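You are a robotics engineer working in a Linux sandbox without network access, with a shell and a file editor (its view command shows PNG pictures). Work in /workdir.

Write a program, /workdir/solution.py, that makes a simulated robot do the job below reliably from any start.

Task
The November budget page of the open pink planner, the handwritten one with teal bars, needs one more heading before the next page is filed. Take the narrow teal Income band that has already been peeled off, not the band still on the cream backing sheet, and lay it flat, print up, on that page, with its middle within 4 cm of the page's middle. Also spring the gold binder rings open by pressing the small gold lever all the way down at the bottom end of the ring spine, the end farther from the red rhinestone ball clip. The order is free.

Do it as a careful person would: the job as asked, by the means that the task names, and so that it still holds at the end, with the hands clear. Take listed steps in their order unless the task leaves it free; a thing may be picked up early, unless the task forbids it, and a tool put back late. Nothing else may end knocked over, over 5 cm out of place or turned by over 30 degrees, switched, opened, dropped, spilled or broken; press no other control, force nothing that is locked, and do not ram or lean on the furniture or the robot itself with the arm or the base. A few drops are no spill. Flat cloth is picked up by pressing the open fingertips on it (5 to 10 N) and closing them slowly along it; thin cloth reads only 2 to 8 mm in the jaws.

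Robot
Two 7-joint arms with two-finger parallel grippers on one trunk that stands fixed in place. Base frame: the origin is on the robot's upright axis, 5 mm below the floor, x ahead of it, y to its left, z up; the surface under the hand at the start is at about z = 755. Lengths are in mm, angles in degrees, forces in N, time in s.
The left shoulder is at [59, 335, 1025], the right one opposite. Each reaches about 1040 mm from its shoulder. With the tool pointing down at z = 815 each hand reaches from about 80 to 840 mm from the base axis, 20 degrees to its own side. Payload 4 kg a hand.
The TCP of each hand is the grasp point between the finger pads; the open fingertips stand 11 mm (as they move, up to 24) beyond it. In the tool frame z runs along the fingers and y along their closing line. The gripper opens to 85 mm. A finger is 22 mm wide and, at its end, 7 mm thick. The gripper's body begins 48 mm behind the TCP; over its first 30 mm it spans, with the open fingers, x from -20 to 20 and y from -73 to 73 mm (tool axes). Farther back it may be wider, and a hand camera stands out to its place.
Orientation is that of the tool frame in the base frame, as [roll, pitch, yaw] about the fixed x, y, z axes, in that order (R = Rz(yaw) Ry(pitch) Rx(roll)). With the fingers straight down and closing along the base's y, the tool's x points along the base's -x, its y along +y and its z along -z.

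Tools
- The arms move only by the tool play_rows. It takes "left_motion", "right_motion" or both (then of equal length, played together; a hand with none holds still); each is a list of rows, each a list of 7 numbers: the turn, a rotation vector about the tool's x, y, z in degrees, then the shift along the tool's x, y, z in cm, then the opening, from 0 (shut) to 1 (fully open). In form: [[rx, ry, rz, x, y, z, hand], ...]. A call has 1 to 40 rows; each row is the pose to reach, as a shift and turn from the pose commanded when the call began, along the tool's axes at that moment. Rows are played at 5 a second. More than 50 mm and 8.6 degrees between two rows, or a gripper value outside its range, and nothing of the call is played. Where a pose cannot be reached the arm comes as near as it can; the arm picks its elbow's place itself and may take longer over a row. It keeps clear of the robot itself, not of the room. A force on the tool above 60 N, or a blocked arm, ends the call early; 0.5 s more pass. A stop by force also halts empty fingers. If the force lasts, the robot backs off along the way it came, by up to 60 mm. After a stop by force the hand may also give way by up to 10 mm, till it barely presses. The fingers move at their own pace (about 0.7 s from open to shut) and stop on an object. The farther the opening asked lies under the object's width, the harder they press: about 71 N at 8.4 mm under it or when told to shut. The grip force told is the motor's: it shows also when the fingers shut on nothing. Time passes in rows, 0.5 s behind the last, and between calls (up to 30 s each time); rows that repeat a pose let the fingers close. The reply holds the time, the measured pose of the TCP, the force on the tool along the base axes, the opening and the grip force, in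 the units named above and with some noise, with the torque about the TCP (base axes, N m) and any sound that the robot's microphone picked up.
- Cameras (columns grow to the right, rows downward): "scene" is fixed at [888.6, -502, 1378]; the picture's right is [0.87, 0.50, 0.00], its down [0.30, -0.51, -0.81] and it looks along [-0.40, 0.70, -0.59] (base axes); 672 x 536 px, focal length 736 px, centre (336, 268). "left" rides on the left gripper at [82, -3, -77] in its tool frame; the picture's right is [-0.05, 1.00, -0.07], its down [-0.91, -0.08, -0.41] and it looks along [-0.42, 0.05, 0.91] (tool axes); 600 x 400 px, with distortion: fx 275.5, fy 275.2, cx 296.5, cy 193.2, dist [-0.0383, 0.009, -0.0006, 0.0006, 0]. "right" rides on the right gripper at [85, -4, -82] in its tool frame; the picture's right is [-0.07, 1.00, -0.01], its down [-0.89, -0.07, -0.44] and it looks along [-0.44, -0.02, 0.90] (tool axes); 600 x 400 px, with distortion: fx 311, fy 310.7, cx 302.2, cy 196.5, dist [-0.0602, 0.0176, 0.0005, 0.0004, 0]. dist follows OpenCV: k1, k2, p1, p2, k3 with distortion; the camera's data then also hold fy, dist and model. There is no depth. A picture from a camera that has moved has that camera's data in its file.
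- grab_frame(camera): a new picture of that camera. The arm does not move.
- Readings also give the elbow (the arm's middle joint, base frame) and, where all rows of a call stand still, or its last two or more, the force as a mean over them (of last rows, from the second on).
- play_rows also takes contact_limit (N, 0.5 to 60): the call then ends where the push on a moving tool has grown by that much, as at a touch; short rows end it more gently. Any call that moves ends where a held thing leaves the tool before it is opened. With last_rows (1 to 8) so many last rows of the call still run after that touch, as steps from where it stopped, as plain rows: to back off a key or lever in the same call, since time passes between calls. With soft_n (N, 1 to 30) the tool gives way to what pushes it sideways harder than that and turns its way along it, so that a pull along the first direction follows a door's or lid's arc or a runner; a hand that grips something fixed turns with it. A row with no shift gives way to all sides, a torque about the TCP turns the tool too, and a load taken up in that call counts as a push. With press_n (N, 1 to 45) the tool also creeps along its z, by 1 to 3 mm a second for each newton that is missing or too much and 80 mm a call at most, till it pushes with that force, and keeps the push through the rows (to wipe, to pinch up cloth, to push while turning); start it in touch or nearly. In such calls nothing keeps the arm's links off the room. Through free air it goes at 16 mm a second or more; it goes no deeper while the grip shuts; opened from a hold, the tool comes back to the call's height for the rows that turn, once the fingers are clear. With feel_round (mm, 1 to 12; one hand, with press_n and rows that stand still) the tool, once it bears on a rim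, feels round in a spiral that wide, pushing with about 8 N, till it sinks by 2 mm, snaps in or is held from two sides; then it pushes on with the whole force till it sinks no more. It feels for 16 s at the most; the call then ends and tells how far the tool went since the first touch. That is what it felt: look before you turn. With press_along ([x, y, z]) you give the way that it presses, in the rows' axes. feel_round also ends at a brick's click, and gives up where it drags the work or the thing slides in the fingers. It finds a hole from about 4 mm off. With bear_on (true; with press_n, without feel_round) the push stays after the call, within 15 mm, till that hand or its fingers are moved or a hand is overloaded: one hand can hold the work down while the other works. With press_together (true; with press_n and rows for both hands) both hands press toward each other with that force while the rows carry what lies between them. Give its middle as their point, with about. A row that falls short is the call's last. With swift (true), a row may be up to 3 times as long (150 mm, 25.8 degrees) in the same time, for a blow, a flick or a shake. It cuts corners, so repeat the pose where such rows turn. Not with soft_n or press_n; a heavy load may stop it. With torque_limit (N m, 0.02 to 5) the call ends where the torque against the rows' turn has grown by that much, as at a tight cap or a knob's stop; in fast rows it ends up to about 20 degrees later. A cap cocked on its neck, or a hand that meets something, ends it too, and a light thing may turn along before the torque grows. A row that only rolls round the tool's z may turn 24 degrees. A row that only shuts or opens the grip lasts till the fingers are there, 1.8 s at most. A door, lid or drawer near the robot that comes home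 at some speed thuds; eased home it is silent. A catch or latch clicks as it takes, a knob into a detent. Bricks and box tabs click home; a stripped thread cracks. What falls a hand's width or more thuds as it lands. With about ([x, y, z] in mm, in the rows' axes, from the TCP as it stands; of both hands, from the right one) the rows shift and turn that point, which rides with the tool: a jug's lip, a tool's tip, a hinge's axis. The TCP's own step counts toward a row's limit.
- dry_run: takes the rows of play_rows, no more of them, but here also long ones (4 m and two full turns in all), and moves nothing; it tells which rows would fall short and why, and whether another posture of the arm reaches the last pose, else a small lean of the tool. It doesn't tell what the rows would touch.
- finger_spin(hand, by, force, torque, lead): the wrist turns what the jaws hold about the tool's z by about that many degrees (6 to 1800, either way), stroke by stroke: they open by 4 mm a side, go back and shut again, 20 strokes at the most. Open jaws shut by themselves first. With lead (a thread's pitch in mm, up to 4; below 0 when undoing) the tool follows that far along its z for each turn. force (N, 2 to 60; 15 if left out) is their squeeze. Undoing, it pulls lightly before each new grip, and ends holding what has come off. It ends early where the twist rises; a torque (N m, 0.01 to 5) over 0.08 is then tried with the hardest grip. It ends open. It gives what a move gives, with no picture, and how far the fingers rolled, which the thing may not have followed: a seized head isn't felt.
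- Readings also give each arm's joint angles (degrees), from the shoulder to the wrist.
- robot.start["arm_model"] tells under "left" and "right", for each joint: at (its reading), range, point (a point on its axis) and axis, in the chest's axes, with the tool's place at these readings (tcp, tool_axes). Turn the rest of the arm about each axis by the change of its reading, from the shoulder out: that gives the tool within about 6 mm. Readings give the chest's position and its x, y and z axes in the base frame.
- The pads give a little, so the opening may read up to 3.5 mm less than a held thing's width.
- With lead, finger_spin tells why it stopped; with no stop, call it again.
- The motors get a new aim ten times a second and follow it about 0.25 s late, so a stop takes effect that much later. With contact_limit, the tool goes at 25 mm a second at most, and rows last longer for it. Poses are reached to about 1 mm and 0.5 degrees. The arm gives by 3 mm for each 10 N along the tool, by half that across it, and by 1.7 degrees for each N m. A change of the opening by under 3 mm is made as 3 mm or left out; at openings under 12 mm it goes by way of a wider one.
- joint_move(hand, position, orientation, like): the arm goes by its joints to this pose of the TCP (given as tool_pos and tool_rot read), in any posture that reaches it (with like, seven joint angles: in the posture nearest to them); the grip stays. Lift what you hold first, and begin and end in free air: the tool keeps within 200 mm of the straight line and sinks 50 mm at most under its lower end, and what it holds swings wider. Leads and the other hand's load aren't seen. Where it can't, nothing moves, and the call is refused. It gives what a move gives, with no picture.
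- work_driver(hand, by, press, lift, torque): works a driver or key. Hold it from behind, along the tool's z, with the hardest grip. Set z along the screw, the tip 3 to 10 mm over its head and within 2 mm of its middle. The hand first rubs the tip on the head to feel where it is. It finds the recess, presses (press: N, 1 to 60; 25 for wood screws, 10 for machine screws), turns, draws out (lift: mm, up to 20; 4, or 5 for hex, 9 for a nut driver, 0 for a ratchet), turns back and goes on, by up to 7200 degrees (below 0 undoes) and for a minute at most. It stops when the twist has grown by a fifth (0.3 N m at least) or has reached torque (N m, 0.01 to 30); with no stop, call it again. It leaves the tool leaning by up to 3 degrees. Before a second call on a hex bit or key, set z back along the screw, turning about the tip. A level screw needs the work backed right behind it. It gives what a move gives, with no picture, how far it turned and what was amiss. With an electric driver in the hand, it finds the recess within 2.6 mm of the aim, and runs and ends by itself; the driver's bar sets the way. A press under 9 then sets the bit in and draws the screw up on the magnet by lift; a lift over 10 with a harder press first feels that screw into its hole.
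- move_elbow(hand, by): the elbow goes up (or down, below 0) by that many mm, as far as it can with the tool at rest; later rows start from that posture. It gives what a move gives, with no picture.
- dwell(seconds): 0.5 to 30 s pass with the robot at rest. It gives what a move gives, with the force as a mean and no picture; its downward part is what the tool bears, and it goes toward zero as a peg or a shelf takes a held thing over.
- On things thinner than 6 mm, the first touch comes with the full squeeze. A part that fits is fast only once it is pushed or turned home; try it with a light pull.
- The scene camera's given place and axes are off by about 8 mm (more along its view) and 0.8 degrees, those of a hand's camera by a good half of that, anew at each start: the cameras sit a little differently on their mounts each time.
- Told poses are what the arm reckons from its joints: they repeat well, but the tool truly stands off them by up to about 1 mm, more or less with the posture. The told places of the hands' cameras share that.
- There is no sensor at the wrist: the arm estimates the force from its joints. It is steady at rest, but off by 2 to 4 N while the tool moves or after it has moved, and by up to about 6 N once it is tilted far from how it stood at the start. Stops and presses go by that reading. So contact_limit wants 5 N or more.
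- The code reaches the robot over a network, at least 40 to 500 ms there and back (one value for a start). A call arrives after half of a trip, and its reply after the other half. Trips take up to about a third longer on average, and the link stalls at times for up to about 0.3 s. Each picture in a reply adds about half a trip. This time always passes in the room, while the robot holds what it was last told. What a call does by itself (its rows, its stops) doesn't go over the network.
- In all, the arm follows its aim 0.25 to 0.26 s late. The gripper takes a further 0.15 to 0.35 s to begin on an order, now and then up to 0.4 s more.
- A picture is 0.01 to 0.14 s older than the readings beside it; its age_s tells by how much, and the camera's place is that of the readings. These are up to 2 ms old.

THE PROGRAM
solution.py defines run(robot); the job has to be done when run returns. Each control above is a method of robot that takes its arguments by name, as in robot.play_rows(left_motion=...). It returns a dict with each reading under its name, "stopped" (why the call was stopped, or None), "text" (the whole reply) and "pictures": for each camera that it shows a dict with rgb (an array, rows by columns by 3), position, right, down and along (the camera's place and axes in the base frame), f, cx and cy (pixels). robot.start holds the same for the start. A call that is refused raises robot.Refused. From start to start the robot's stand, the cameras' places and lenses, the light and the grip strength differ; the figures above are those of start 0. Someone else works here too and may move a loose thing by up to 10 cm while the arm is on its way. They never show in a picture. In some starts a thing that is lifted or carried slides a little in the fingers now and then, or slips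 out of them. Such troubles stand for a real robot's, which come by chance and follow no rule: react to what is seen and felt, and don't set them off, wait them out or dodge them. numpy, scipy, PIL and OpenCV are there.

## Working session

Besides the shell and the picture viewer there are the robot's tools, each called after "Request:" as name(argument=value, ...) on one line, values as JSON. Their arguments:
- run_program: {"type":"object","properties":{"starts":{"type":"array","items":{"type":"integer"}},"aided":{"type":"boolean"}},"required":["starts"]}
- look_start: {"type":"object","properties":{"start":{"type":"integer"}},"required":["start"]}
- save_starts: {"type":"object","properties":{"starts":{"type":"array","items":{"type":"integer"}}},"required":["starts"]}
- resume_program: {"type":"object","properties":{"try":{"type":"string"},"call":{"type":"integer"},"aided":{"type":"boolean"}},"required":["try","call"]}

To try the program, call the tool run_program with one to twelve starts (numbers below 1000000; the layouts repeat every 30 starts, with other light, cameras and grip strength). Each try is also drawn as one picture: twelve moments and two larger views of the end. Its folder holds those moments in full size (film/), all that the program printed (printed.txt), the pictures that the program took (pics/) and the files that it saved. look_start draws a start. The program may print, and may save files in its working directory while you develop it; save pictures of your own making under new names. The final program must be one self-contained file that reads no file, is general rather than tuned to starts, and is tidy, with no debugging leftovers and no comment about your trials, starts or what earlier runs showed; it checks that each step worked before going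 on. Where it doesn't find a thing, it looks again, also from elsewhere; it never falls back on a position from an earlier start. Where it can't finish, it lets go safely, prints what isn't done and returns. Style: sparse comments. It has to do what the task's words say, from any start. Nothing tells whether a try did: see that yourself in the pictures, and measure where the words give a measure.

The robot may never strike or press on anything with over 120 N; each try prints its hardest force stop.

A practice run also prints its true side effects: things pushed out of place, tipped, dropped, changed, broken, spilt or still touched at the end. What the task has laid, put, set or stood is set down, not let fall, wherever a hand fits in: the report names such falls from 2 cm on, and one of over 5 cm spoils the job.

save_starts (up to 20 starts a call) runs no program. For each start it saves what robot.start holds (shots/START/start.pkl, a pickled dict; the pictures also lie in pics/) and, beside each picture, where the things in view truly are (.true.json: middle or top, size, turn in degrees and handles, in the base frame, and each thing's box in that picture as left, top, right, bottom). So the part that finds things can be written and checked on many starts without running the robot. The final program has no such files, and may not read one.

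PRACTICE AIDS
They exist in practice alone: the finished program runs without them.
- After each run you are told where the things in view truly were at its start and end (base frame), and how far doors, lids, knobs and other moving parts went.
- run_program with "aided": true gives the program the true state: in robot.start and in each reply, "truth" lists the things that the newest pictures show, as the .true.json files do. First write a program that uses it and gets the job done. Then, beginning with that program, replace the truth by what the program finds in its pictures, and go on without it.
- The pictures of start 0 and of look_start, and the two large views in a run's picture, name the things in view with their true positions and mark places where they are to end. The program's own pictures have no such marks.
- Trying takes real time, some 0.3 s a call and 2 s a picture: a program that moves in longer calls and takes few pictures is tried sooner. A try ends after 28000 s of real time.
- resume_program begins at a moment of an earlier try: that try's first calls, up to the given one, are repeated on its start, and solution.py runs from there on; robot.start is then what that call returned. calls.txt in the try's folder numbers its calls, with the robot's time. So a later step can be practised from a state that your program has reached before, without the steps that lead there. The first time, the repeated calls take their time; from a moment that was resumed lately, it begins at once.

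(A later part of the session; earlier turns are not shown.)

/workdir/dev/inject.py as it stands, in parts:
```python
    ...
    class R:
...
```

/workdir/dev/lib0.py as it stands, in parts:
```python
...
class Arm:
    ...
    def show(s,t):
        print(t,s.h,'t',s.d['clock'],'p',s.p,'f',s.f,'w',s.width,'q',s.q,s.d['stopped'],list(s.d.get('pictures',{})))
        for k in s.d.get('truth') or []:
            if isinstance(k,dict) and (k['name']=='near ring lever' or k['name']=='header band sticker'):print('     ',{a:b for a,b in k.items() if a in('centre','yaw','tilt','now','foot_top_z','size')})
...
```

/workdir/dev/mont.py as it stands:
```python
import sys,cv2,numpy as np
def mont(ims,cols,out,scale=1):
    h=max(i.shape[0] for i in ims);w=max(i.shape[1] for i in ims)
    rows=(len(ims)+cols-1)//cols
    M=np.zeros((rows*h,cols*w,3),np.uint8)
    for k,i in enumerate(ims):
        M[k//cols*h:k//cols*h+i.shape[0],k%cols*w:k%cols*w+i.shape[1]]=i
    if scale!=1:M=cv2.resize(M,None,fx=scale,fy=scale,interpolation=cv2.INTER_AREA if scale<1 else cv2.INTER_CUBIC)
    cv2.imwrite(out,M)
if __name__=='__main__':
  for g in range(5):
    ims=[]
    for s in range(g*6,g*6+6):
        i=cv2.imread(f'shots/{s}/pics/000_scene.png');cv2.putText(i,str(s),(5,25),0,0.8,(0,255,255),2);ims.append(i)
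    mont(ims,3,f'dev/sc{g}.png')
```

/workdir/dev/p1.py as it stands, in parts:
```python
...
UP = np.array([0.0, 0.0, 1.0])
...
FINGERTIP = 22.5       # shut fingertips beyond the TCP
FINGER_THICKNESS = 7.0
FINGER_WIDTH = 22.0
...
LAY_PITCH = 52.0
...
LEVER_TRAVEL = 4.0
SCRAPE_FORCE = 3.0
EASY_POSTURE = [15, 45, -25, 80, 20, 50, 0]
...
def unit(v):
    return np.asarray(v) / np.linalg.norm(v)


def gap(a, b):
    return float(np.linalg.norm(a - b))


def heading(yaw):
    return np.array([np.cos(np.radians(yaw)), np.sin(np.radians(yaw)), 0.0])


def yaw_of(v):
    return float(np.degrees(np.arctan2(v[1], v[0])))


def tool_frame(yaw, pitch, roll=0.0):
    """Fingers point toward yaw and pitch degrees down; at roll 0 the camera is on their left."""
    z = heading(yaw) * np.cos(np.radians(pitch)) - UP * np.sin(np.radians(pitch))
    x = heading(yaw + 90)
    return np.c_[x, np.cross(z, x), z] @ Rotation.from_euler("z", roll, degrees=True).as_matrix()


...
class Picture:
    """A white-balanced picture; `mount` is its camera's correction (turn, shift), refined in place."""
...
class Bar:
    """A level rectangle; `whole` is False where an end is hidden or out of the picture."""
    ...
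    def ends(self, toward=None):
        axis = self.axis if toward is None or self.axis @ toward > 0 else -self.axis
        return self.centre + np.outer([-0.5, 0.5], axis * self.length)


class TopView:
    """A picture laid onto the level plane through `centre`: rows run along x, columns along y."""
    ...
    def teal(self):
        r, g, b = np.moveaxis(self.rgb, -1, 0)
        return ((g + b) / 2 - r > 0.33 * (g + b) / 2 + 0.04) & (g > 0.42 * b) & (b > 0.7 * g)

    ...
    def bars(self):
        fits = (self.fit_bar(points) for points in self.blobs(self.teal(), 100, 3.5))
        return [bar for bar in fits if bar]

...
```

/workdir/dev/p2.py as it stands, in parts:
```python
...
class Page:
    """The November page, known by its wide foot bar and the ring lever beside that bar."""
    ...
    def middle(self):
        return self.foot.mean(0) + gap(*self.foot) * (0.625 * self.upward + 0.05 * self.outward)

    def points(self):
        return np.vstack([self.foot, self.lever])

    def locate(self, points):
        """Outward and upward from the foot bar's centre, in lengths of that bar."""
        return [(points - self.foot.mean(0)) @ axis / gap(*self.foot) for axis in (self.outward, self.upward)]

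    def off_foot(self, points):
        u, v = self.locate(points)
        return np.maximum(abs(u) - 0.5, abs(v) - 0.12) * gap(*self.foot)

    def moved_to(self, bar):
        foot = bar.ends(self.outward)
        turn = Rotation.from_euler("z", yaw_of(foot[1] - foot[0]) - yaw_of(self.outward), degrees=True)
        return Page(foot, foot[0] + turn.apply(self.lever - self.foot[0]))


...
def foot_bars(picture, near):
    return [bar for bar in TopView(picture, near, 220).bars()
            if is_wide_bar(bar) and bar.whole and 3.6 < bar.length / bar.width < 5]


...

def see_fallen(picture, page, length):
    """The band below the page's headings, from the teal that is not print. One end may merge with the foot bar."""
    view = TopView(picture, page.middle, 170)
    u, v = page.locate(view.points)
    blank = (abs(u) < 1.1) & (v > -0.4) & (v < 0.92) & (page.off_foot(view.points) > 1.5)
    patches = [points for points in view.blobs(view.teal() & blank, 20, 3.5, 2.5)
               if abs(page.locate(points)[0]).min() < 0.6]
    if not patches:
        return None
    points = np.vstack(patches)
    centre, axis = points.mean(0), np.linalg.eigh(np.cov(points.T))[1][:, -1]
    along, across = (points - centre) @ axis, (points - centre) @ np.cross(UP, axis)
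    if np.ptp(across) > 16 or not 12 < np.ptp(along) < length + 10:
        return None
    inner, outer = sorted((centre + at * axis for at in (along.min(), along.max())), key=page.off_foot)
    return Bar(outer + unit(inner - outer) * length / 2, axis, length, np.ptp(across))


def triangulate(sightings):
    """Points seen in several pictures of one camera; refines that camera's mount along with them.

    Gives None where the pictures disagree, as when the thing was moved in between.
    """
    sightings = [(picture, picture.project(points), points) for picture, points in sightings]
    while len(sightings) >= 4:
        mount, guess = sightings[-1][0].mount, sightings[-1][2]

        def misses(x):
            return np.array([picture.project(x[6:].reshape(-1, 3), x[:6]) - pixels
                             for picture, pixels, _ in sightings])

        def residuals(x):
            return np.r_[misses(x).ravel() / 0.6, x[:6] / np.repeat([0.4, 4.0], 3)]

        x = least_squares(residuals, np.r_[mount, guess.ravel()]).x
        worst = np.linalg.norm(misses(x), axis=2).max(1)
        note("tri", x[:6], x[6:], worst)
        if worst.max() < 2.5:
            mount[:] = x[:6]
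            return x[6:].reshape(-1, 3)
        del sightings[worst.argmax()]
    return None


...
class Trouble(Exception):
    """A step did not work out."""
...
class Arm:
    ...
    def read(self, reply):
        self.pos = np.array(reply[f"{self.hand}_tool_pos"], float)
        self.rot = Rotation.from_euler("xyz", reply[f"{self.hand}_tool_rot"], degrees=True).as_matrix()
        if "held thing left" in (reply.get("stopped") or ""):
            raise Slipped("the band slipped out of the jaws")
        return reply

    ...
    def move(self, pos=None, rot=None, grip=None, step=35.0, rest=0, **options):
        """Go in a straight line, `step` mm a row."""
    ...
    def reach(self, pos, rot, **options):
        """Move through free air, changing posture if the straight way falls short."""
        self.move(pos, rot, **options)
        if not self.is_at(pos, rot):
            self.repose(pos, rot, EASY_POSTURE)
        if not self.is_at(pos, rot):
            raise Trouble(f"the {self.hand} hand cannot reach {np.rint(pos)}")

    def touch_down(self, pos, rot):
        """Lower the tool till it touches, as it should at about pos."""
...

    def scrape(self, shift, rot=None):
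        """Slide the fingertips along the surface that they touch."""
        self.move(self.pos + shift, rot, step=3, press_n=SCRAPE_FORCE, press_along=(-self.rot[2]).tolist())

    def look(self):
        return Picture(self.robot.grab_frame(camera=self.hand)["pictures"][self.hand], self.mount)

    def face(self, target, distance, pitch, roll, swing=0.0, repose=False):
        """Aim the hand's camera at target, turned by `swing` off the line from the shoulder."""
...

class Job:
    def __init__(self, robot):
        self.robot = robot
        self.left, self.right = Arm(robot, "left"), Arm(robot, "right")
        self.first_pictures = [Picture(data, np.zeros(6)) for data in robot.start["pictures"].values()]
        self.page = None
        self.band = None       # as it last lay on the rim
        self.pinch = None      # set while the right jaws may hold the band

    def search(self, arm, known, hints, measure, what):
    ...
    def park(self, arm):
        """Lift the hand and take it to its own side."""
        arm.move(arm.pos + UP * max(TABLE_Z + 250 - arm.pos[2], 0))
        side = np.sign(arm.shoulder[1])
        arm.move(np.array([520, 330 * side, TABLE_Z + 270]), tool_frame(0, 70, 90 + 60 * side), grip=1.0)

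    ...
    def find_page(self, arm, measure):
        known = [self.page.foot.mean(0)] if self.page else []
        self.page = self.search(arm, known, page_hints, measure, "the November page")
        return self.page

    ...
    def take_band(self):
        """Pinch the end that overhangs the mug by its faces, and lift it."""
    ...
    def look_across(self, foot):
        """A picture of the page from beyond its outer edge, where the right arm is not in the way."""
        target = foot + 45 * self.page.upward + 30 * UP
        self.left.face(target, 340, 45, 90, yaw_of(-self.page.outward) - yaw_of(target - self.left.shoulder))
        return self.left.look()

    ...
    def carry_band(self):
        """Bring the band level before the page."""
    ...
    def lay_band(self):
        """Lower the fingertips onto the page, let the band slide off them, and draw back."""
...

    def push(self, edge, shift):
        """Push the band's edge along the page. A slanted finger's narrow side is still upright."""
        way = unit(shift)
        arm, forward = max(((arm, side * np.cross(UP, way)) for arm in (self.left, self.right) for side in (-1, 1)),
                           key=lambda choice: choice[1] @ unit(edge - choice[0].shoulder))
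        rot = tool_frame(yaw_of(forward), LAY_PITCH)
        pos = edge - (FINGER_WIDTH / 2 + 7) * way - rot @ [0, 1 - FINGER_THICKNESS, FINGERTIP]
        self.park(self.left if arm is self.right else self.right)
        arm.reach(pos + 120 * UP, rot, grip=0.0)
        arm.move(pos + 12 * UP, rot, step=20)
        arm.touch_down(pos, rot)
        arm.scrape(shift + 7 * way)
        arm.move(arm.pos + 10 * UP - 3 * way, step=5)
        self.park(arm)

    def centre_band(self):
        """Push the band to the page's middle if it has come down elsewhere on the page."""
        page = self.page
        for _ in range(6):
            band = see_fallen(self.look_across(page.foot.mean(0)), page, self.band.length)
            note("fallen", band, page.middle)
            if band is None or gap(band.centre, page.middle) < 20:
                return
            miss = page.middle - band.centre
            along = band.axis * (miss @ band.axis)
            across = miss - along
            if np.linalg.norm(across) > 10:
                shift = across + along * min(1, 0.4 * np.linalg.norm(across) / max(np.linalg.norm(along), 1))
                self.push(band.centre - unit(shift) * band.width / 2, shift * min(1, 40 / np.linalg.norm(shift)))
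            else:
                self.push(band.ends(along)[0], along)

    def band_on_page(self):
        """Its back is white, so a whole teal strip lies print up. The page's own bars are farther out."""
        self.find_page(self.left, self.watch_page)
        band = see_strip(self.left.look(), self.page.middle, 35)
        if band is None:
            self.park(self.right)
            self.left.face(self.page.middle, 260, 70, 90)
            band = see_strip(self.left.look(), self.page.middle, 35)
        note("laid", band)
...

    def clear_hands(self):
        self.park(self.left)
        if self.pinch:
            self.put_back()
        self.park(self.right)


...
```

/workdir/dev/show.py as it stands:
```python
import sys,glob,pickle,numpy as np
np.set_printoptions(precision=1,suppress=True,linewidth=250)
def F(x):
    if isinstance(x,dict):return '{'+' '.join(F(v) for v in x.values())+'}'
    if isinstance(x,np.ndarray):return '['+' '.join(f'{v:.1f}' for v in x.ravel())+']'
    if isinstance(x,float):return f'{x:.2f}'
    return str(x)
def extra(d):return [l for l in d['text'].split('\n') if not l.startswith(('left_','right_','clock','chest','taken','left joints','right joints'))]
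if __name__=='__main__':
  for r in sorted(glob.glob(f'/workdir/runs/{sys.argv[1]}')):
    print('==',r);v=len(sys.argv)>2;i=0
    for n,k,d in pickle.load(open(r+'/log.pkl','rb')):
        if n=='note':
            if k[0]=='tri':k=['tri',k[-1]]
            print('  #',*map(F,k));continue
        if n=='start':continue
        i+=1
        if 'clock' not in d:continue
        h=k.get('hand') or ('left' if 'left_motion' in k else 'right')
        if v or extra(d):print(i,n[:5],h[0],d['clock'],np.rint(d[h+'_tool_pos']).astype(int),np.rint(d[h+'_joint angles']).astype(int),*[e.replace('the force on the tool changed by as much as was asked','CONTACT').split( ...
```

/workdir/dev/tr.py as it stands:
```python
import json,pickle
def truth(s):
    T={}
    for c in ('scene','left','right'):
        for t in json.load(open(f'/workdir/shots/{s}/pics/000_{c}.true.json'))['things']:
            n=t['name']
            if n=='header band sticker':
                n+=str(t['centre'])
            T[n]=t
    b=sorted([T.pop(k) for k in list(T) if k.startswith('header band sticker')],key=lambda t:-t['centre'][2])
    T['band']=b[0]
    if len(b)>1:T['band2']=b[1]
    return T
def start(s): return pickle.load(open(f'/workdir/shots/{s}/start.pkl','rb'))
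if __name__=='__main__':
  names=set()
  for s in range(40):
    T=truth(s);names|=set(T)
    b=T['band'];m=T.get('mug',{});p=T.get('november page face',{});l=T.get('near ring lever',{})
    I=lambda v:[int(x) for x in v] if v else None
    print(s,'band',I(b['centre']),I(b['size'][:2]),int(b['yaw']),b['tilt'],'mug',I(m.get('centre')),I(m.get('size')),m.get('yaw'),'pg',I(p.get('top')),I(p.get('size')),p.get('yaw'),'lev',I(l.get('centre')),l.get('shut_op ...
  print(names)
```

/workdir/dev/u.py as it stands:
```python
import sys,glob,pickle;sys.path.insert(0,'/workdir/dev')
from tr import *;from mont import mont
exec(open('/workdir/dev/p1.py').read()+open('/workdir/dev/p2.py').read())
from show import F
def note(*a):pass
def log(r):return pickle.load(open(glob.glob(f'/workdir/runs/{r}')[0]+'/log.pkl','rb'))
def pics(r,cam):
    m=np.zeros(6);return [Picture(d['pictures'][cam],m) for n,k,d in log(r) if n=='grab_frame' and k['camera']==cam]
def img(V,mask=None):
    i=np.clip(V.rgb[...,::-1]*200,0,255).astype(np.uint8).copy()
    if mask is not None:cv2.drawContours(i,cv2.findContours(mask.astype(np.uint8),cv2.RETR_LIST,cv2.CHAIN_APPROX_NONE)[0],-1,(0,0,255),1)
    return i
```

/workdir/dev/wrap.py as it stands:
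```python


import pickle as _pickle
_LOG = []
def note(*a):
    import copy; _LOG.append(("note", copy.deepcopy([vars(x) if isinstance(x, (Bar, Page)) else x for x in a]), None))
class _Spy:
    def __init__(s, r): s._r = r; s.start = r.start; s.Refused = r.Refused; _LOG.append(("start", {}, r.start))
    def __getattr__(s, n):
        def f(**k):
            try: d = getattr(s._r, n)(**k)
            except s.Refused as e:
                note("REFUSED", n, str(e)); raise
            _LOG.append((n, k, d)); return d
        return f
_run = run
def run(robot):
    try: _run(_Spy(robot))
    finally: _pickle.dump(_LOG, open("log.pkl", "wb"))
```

```bash
cd /workdir/dev && cat > t9.py <<'E'
from u import *
from show import extra
ims=[]
for r in sorted(glob.glob(f'/workdir/runs/{sys.argv[1]}')):
    L=pickle.load(open(r+'/log.pkl','rb'));print('==',r[14:]);last=None
    for n,k,d in L:
        if n=='grab_frame':last=d
        elif n=='note':
            if k[0] in('fallen','laid'):
                b=k[1];t=[(t['centre'],t['yaw'],t['tilt']) for t in last.get('truth',[]) if 'band' in t['name']][:1]
                print(' ',k[0],b and (F(b['centre']),round(yaw_of(b['axis'])%180-180),round(b['length']),round(b['width'])),t)
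                if k[0]=='fallen':
                    i=list(last['pictures'].values())[0]['rgb'][40:300,120:420,::-1].copy();cv2.putText(i,r.split('start')[1],(5,20),0,.6,(0,0,255),2);ims.append(i)
        elif n!='start':
            for e in extra(d):
                if 'changed by as much' not in e and 'click' not in e:print('   !',e[:110])
if ims:mont(ims,6,'a.png',1)
E
python3 t9.py '023*'
```

```text
== 023_start0
  fallen ('[697.8 105.8 770.0]', -64, 125, 7) [([698.0, 106.0, 770.0], -64.0, 0)]
  fallen ('[717.5 117.9 770.0]', -56, 125, 7) [([717.0, 119.0, 770.0], -56.0, 0)]
  laid ('[717.3 118.1 770.0]', -56, 125, 7) [([717.0, 119.0, 770.0], -56.0, 0)]
== 023_start14
  fallen ('[726.9 47.3 762.0]', -66, 124, 7) [([727.0, 48.0, 762.0], -66.0, 0)]
   ! heard: pop
   ! heard: pop
   ! heard: snap
  fallen ('[734.0 49.7 762.0]', -65, 124, 7) [([734.0, 51.0, 762.0], -66.0, 0)]
   ! heard: snap
  fallen ('[736.0 50.8 762.0]', -65, 124, 7) [([736.0, 51.0, 762.0], -65.0, 0)]
  laid ('[735.8 51.1 762.0]', -65, 124, 7) [([736.0, 51.0, 762.0], -65.0, 0)]
== 023_start17
  fallen None [([754.0, 29.0, 775.0], -76.0, 0)]
  laid None [([754.0, 29.0, 775.0], -76.0, 0)]
== 023_start21
  fallen ('[800.3 53.1 771.3]', -60, 123, 8) [([800.0, 54.0, 770.0], -60.0, 0)]
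  fallen ('[843.9 68.7 771.3]', -78, 123, 8) [([840.0, 88.0, 770.0], -78.0, 0)]
  laid None [([840.0, 88.0, 770.0], -78.0, 0)]
== 023_start9
  fallen ('[659.8 68.9 762.2]', -60, 123, 7) [([653.0, 66.0, 762.0], -69.0, 0)]
  fallen ('[659.8 68.7 762.2]', -60, 123, 7) [([653.0, 66.0, 762.0], -69.0, 0)]
  fallen ('[659.7 68.5 762.2]', -61, 123, 7) [([653.0, 65.0, 762.0], -69.0, 0)]
  fallen ('[664.7 71.1 762.2]', -67, 123, 8) [([665.0, 71.0, 762.0], -68.0, 0)]
  fallen ('[700.0 89.4 762.2]', -63, 123, 7) [([701.0, 90.0, 762.0], -63.0, 0)]
  laid ('[699.8 89.9 762.2]', -63, 124, 7) [([701.0, 90.0, 762.0], -63.0, 0)]
```

View /workdir/dev/a.png

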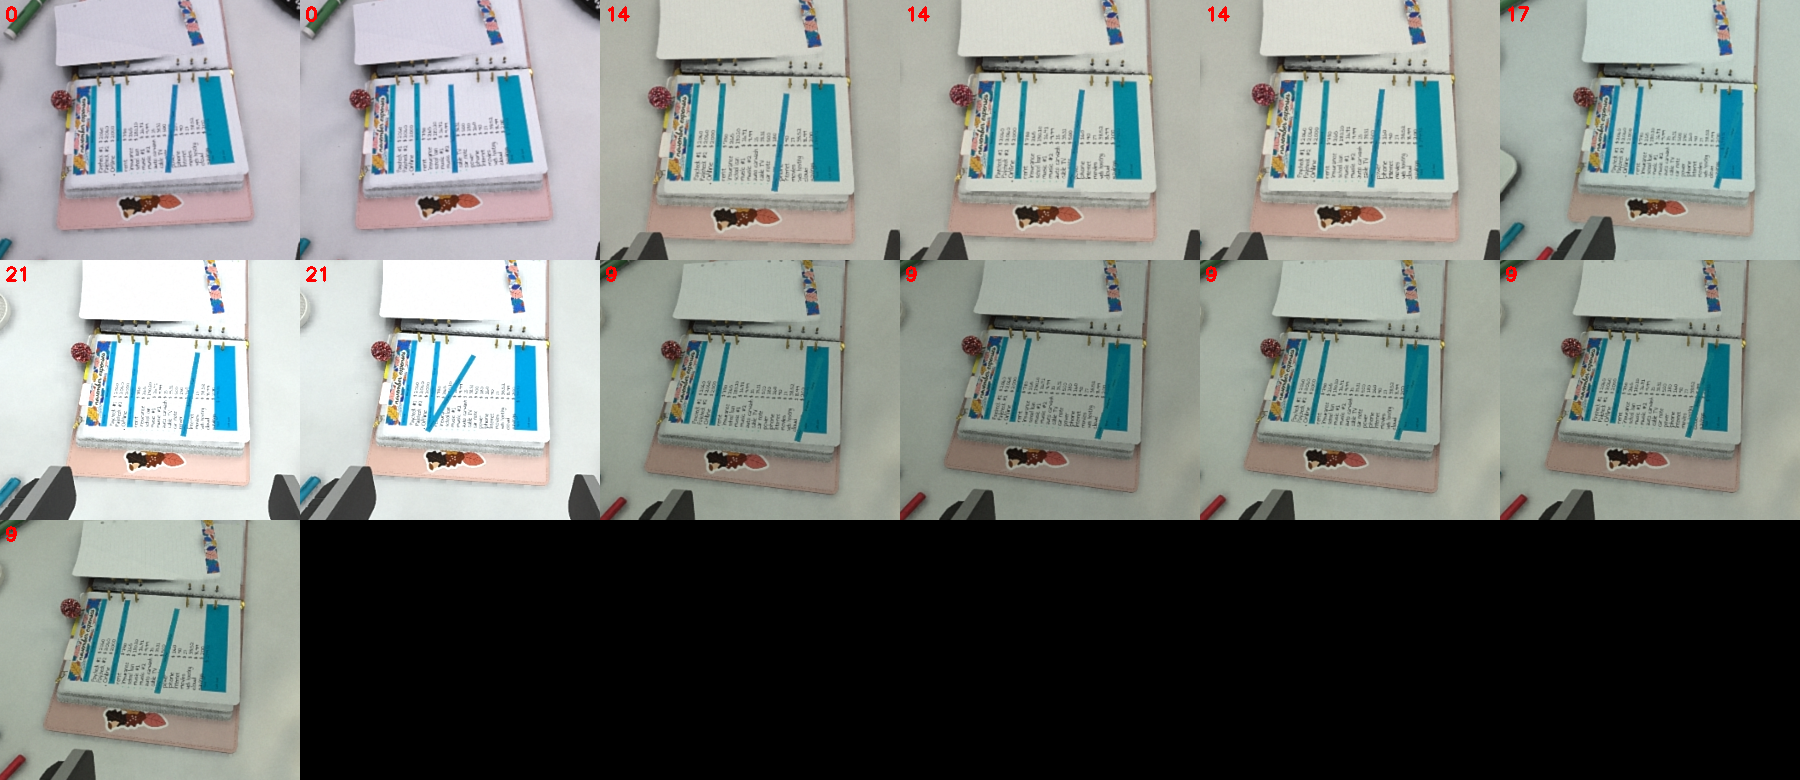

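```bash
cd /workdir/dev && cat > t10.py <<'E'
from u import *
from show import extra
for r in sorted(glob.glob(f'/workdir/runs/{sys.argv[1]}')):
    L=[x for x in pickle.load(open(r+'/log.pkl','rb')) if x[0] not in('note','start')];print('==',r[14:])
    for i,(n,k,d) in enumerate(L):
        if 'held thing' in (d.get('stopped') or ''):print('slip at call',i+1+2)
        if 'press_n' in k:
            h='left' if 'left_motion' in k else 'right'
            for j in (i-1,i,i+1):
                e=L[j][2];R=Rotation.from_euler('xyz',e[h+'_tool_rot'],degrees=True).as_matrix()
                print(j+3,h[0],e['clock'],F(e[h+'_tool_pos']+R@[0,-6,22.5]),'xtilt %.1f'%np.degrees(R[2,0]),e[h+'_contact_force'],[x[:18] for x in extra(e)])
E
python3 t10.py '023*'
```

```text
== 023_start0
slip at call 48
57 l 100.5 [679.8 95.1 770.1] xtilt 0.1 [-3.0, 1.1, 3.3] ['stopped in row 13 ']
58 l 103.1 [705.2 110.8 770.0] xtilt 0.1 [-2.2, 1.3, 4.5] []
59 l 104.4 [701.8 108.6 779.2] xtilt 0.1 [-2.4, -1.1, 1.3] []
== 023_start14
slip at call 48
57 l 90.6 [706.4 41.1 762.3] xtilt 0.1 [2.0, -2.1, -0.3] ['stopped in row 12 ']
58 l 93.5 [738.3 48.8 762.0] xtilt -0.0 [-1.5, -1.3, 1.8] ['heard: pop']
59 l 94.7 [736.5 50.4 767.6] xtilt 0.1 [2.6, 1.8, -3.2] ['heard: pop']
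68 l 110.9 [713.4 43.0 762.1] xtilt -0.0 [2.0, -0.4, -2.5] ['heard: snap', 'stopped in row 12 ']
69 l 113.5 [738.6 48.5 762.3] xtilt -0.1 [-3.2, -2.0, 1.9] []
70 l 114.6 [736.1 50.2 767.2] xtilt -0.0 [2.1, -0.7, -2.5] []
== 023_start17
slip at call 48
== 023_start21
slip at call 48
57 l 100.6 [782.2 41.9 770.3] xtilt 0.3 [-0.5, -1.0, 1.2] ['stopped in row 14 ']
58 l 104.1 [815.5 60.6 770.2] xtilt 0.0 [-1.9, -0.1, 1.7] []
59 l 105.3 [813.0 59.2 778.7] xtilt -0.0 [-1.7, 1.1, -0.2] []
== 023_start9
slip at call 48
57 l 109.6 [640.6 59.2 761.4] xtilt 0.0 [1.5, 0.4, 3.1] ['stopped in row 14 ']
58 l 113.4 [682.7 80.6 761.3] xtilt 0.0 [-3.1, -1.7, 2.1] []
59 l 114.6 [679.8 78.3 771.2] xtilt 0.1 [-1.0, -0.2, -1.7] []
68 l 131.3 [640.7 59.1 761.5] xtilt 0.2 [-0.1, -0.1, 3.7] ['stopped in row 13 ']
69 l 135.1 [682.3 78.6 760.7] xtilt -0.1 [-3.6, -1.2, 3.1] []
70 l 136.3 [680.2 78.2 769.8] xtilt 0.0 [-0.8, 1.7, -2.2] []
79 l 152.9 [641.2 59.0 761.4] xtilt 0.0 [-1.2, 2.8, 2.4] ['stopped in row 11 ']
80 l 156.7 [682.7 79.7 761.1] xtilt 0.0 [-3.2, -2.9, 2.9] []
81 l 157.9 [679.7 78.6 770.0] xtilt 0.0 [0.6, 0.5, -0.6] []
90 l 174.8 [645.5 61.5 760.9] xtilt 0.2 [-1.4, -1.0, 2.0] ['stopped in row 14 ']
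91 l 178.6 [687.7 82.5 760.7] xtilt 0.2 [-2.5, -0.9, 2.6] []
92 l 179.7 [684.5 80.9 769.9] xtilt 0.2 [-0.6, -0.2, -2.5] []
```

```bash
cd /workdir/dev && python3 - <<'E'
import pickle,glob,re,collections
c=collections.Counter()
for r in glob.glob('/workdir/runs/01*/log.pkl')+glob.glob('/workdir/runs/02*/log.pkl'):
    for i,(n,k,d) in enumerate(pickle.load(open(r,'rb'))):
        if n not in('note','start'):
            for m in re.findall('heard: (.*)',d['text']):
                if m!='click':print(r[14:-8],i,m,end='; ')
s=open('p2.py').read()
def R(a,b):
    global s
    assert s.count(a)==1,a
    s=s.replace(a,b)
a=s.index('def see_fallen');b=s.index('def triangulate')
s=s[:a]+'''def see_laid(picture, page, band):
    """Where the band best covers the teal that is not the page's own print. Its back is white and does not show."""
    view = TopView(picture, page.middle, 170, 1.0)
    u, v = page.locate(view.points)
    blank = (u > -0.7) & (v < 0.92) & ((abs(u) > 0.515) | (abs(v) > 0.13))
    fit = np.where(view.teal(), blank, -0.5)
    on_page = (abs(u) < 0.6) & (v > -0.2) & (v < 1)
    offsets = np.stack(np.mgrid[-75:76, -75:76], -1)
    best, found = 30, None
    for axis in map(heading, range(180)):
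        shape = (abs(offsets @ axis[:2]) < band.length / 2) & (abs(offsets @ np.cross(UP, axis)[:2]) < band.width / 2)
        scores = cv2.filter2D(fit, -1, shape.astype(float)) * on_page
        if scores.max() > best:
            best, found = scores.max(), Bar(view.points.reshape(-1, 3)[scores.argmax()], axis, band.length, band.width)
    note("score", best)
    return found


'''+s[b:]
R('''
    def off_foot(self, points):
        u, v = self.locate(points)
        return np.maximum(abs(u) - 0.5, abs(v) - 0.12) * gap(*self.foot)
''','')
open('p2.py','w').write(s)
E
cat > t8.py <<'E'
from u import *
import u as U,time
S=[]
U.note=lambda *a:S.append(a)
for r in sorted(glob.glob('/workdir/runs/01*/log.pkl')+glob.glob('/workdir/runs/023*/log.pkl')):
    L=pickle.load(open(r,'rb'));T=[k for n,k,d in L if n=='note' and k[0]=='tri']
    pts=[t[2] for t in T if len(t[2])==9][-1].reshape(3,3); b=[t for t in T if len(t[2])==6][0]
    i=[i for i,(n,k,d) in enumerate(L) if n=='note' and k[0]=='held'][-1]
    P=[d for n,k,d in L[i-1:] if n=='grab_frame' and k['camera']=='left'][:7]
    page=Page(pts[:2],pts[2]);pic=Picture(P[0]['pictures']['left'],b[1]);bars=foot_bars(pic,page.foot.mean(0))
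    if not bars: print(r[14:-8],'no bar');continue
    page=page.moved_to(bars[0]);band=Bar(0,0,gap(*b[2].reshape(2,3)),8)
    print(r[14:-8],end=' ')
    for d in P:
        t0=time.time();s=see_laid(Picture(d['pictures']['left'],b[1]),page,band);t0=time.time()-t0
        t=[t for t in d.get('truth',[]) if 'band' in t['name'] and t['centre'][2]>page.middle[2]-6]
        print('-' if s is None else f"{S[-1][1]:.0f}:"+(f"{gap(s.centre[:2],t[0]['centre'][:2]):.0f}/{yaw_of(s.axis)-180-t[0]['yaw']:.0f}" if t else '?'),end=' ')
    print('|',end=' ')
print(t0)
E
python3 t8.py
```

```text
023_start14 65 pop; 023_start14 66 pop; 023_start14 67 snap; 023_start14 76 snap; 010_start10 - 79:44/1 - 644:1/1 | 010_start11 - - - 548:1/0 | 010_start12 - - - 702:1/0 | 010_start13 - - - 820:1/0 | 010_start14 - - - 712:1/1 | 010_start15 - - - 748:1/0 | 010_start16 - - - 698:1/-1 | 010_start17 - - - 756:0/-1 | 010_start18 - - - 622:0/1 | 010_start19 - - - 797:2/0 | 010_start21 - 44:43/-1 - 768:1/-1 | 010_start9 - - - 731:1/0 | 011_start12026 - 748:1/0 746:1/0 | 011_start15027 - 773:2/0 778:2/0 | 011_start18028 - 762:2/-1 759:2/-1 | 011_start21029 - 744:1/0 764:1/0 | 011_start300002 - 813:0/-0 808:0/-0 | 011_start3022 - 702:1/0 689:1/0 | 011_start450020 - 646:1/-1 636:1/-1 | 011_start600023 - 669:1/0 658:1/0 | 011_start6024 - 720:2/0 714:2/0 | 011_start9025 - 759:1/0 756:1/0 | 012_start10 - 641:3/0 652:3/0 | 012_start11 - 529:1/0 529:1/0 | 012_start12 - | 012_start18 - 638:2/0 634:2/0 | 012_start28 - 664:1/-1 664:1/-1 | 015_start678021 - 768:1/0 778:1/0 | 023_start0 - 731:1/0 721:1/1 727:1/1 725:1/1 | 023_start14 - 706:1/0 706:2/1 706:1/0 700:1/0 678:1/0 | 023_start17 - 56:1/1 56:1/1 58:1/1 62:1/0 - - | 023_start21 - 735:0/-0 632:2/0 612:1/0 615:1/0 652:1/0 311:116/25 | 023_start9 - 94:2/-1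 95:2/-1 98:2/-1 515:2/0 726:1/0 727:1/0 | 0.9386708736419678
```

```bash
cd /workdir && ls runs/023_start14/film; python3 dev/show.py 023_start14 v | sed -n '58,84p'; python3 -c "
import sys;sys.path.insert(0,'dev')
from mont import *
import glob
f=sorted(glob.glob('runs/023_start14/film/*'));mont([cv2.imread(f[i]) for i in (8,9,10)],3,'dev/a.png',1)"
```

```text
00_0s.png
01_17s.png
02_30s.png
03_35s.png
04_47s.png
05_60s.png
06_71s.png
07_83s.png
08_97s.png
09_102s.png
10_115s.png
11_127s.png
  # down [0.1 -0.5 0.1]
67 play_ l 113.5 [736  57 784] [  9  63   2  64 -52  48   9]
68 play_ l 114.6 [734  59 789] [  9  62   2  64 -52  48   9]
69 play_ l 116.6 [ 733   59 1005] [ 11  48   7  52 -43  69 -12]
70 play_ l 119.5 [ 520  330 1023] [  6   9   8 105  -3  46  64]
71 play_ l 121.6 [660 170 977] [-10  34 -11  91 -51  44  96]
  # fallen {[736.0 50.8 762.0] [-0.4 0.9 -0.0] 123.85 6.79 True} [753.4 55.5 762.0]
73 play_ l 122.6 [658 169 980] [-10  34 -11  91 -50  44  96]
  # laid {[735.8 51.1 762.0] [-0.4 0.9 0.0] 123.50 6.78 True}
76 play_ l 123.7 [ 659  169 1006] [-10  32 -10  89 -48  47  92]
77 play_ l 125.8 [ 520  331 1023] [  6   9   7 105  -2  46  63]
78 play_ r 126.6 [ 520 -330 1025] [-37  14 -45 103  15  48  46]
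79 play_ r 127.3 [ 520 -330 1025] [-37  14 -45 103  15  48  46]
```

View /workdir/dev/a.png

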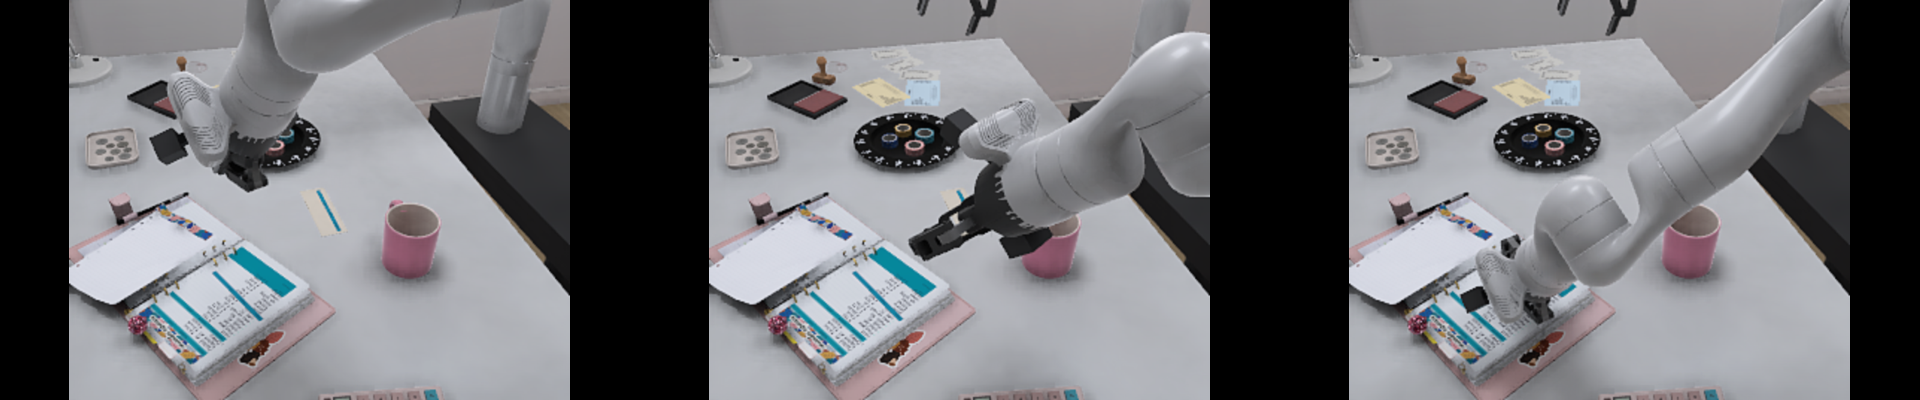

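```bash
cd /workdir/dev && python3 - <<'E'
s=open('p2.py').read()
def R(a,b):
    global s
    assert s.count(a)==1,a
    s=s.replace(a,b)
a=s.index('    def push(self');b=s.index('    def clear_hands')
s=s[:a]+'''    def push(self, edge, shift):
        """Push the band's edge along the page with a finger's narrow side, which is upright even on a slanted tool."""
        way = unit(shift)
        arm, forward = max(((arm, side * np.cross(UP, way)) for arm in (self.left, self.right) for side in (-1, 1)),
                           key=lambda choice: choice[1] @ unit(edge - choice[0].shoulder))
        slant = tool_frame(yaw_of(forward), LAY_PITCH)
        lean = Rotation.from_rotvec(3 * np.cross(UP, way), degrees=True).as_matrix()    # onto the leading corner
        pos = edge - 7 * way - lean @ (FINGER_WIDTH / 2 * way + slant @ [0, 1 - FINGER_THICKNESS, FINGERTIP])
        self.park(self.left if arm is self.right else self.right)
        arm.reach(pos + 120 * UP, lean @ slant, grip=0.0)
        arm.move(pos + 12 * UP, lean @ slant, step=20)
        arm.touch_down(pos, lean @ slant)
        arm.move(arm.pos + 7 * way + shift, step=2, press_n=PUSH_PRESSURE, press_along=(-arm.rot[2]).tolist())
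        arm.move(arm.pos + 15 * UP - 3 * way, step=5)
        self.park(arm)

    def centre_band(self):
        """Push the band to the page's middle if it has come down elsewhere on the page."""
        page = self.page
        for _ in range(8):
            band = see_laid(self.look_across(page.foot.mean(0)), page, self.band)
            note("fallen", band, page.middle)
            if band is None or gap(band.centre, page.middle) < 15:
                return
            self.push(*plan_push(band, page.middle))

    def band_on_page(self):
        page = self.find_page(self.left, self.watch_page)
        band = see_laid(self.left.look(), page, self.band, 0.3)
        if band is None:
            self.park(self.right)
            self.left.face(page.middle, 260, 70, 90)
            band = see_laid(self.left.look(), page, self.band, 0.3)
        note("laid", band)
        return band is not None and gap(band.centre, page.middle) < 35

    def place_band(self):
        if self.page is None:
            raise Trouble("the November page was not found")
        for _ in range(3):
            try:
                self.take_band()
                self.carry_band()
                self.lay_band()
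            except Slipped as what:
                print(f"Noticed: {what}")
                self.pinch = None
                self.park(self.right)
            self.centre_band()
            if self.band_on_page():
                return
            self.park(self.left)
        raise Trouble("it did not come to lie there")

'''+s[b:]
R('''class Job:
''','''def plan_push(band, goal):
    """A point on the band's edge and its shift: crosswise first, aslant only as far as friction carries it."""
    along = band.axis * ((goal - band.centre) @ band.axis)
    across = goal - band.centre - along
    if np.linalg.norm(across) < 8:
        return band.ends(along)[0], capped(along, 40)
    shift = capped(across + capped(along, 0.4 * np.linalg.norm(across)), 40)
    return band.centre - unit(shift) * band.width / 2, shift


class Job:
''')
a=s.index('    def scrape');b=s.index('    def look(self)')
s=s[:a]+s[b:]
R('def see_laid(picture, page, band):','def see_laid(picture, page, band, least_share=0.03):')
R('best, found = 30, None','best, found = least_share * band.length * band.width, None')
open('p2.py','w').write(s)
s=open('p1.py').read()
R('SCRAPE_FORCE = 3.0','PUSH_PRESSURE = 4.0')
R('''def heading(yaw):''','''def capped(v, most):
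    return v * most / max(np.linalg.norm(v), most)


def heading(yaw):''')
open('p1.py','w').write(s)
E
cd ..; (cat dev/p1.py dev/p2.py dev/wrap.py dev/inject.py; echo 'def PICK(rng): return 4,rng.uniform(0.12,0.8)') > solution.py
```

```text
(no output)
```

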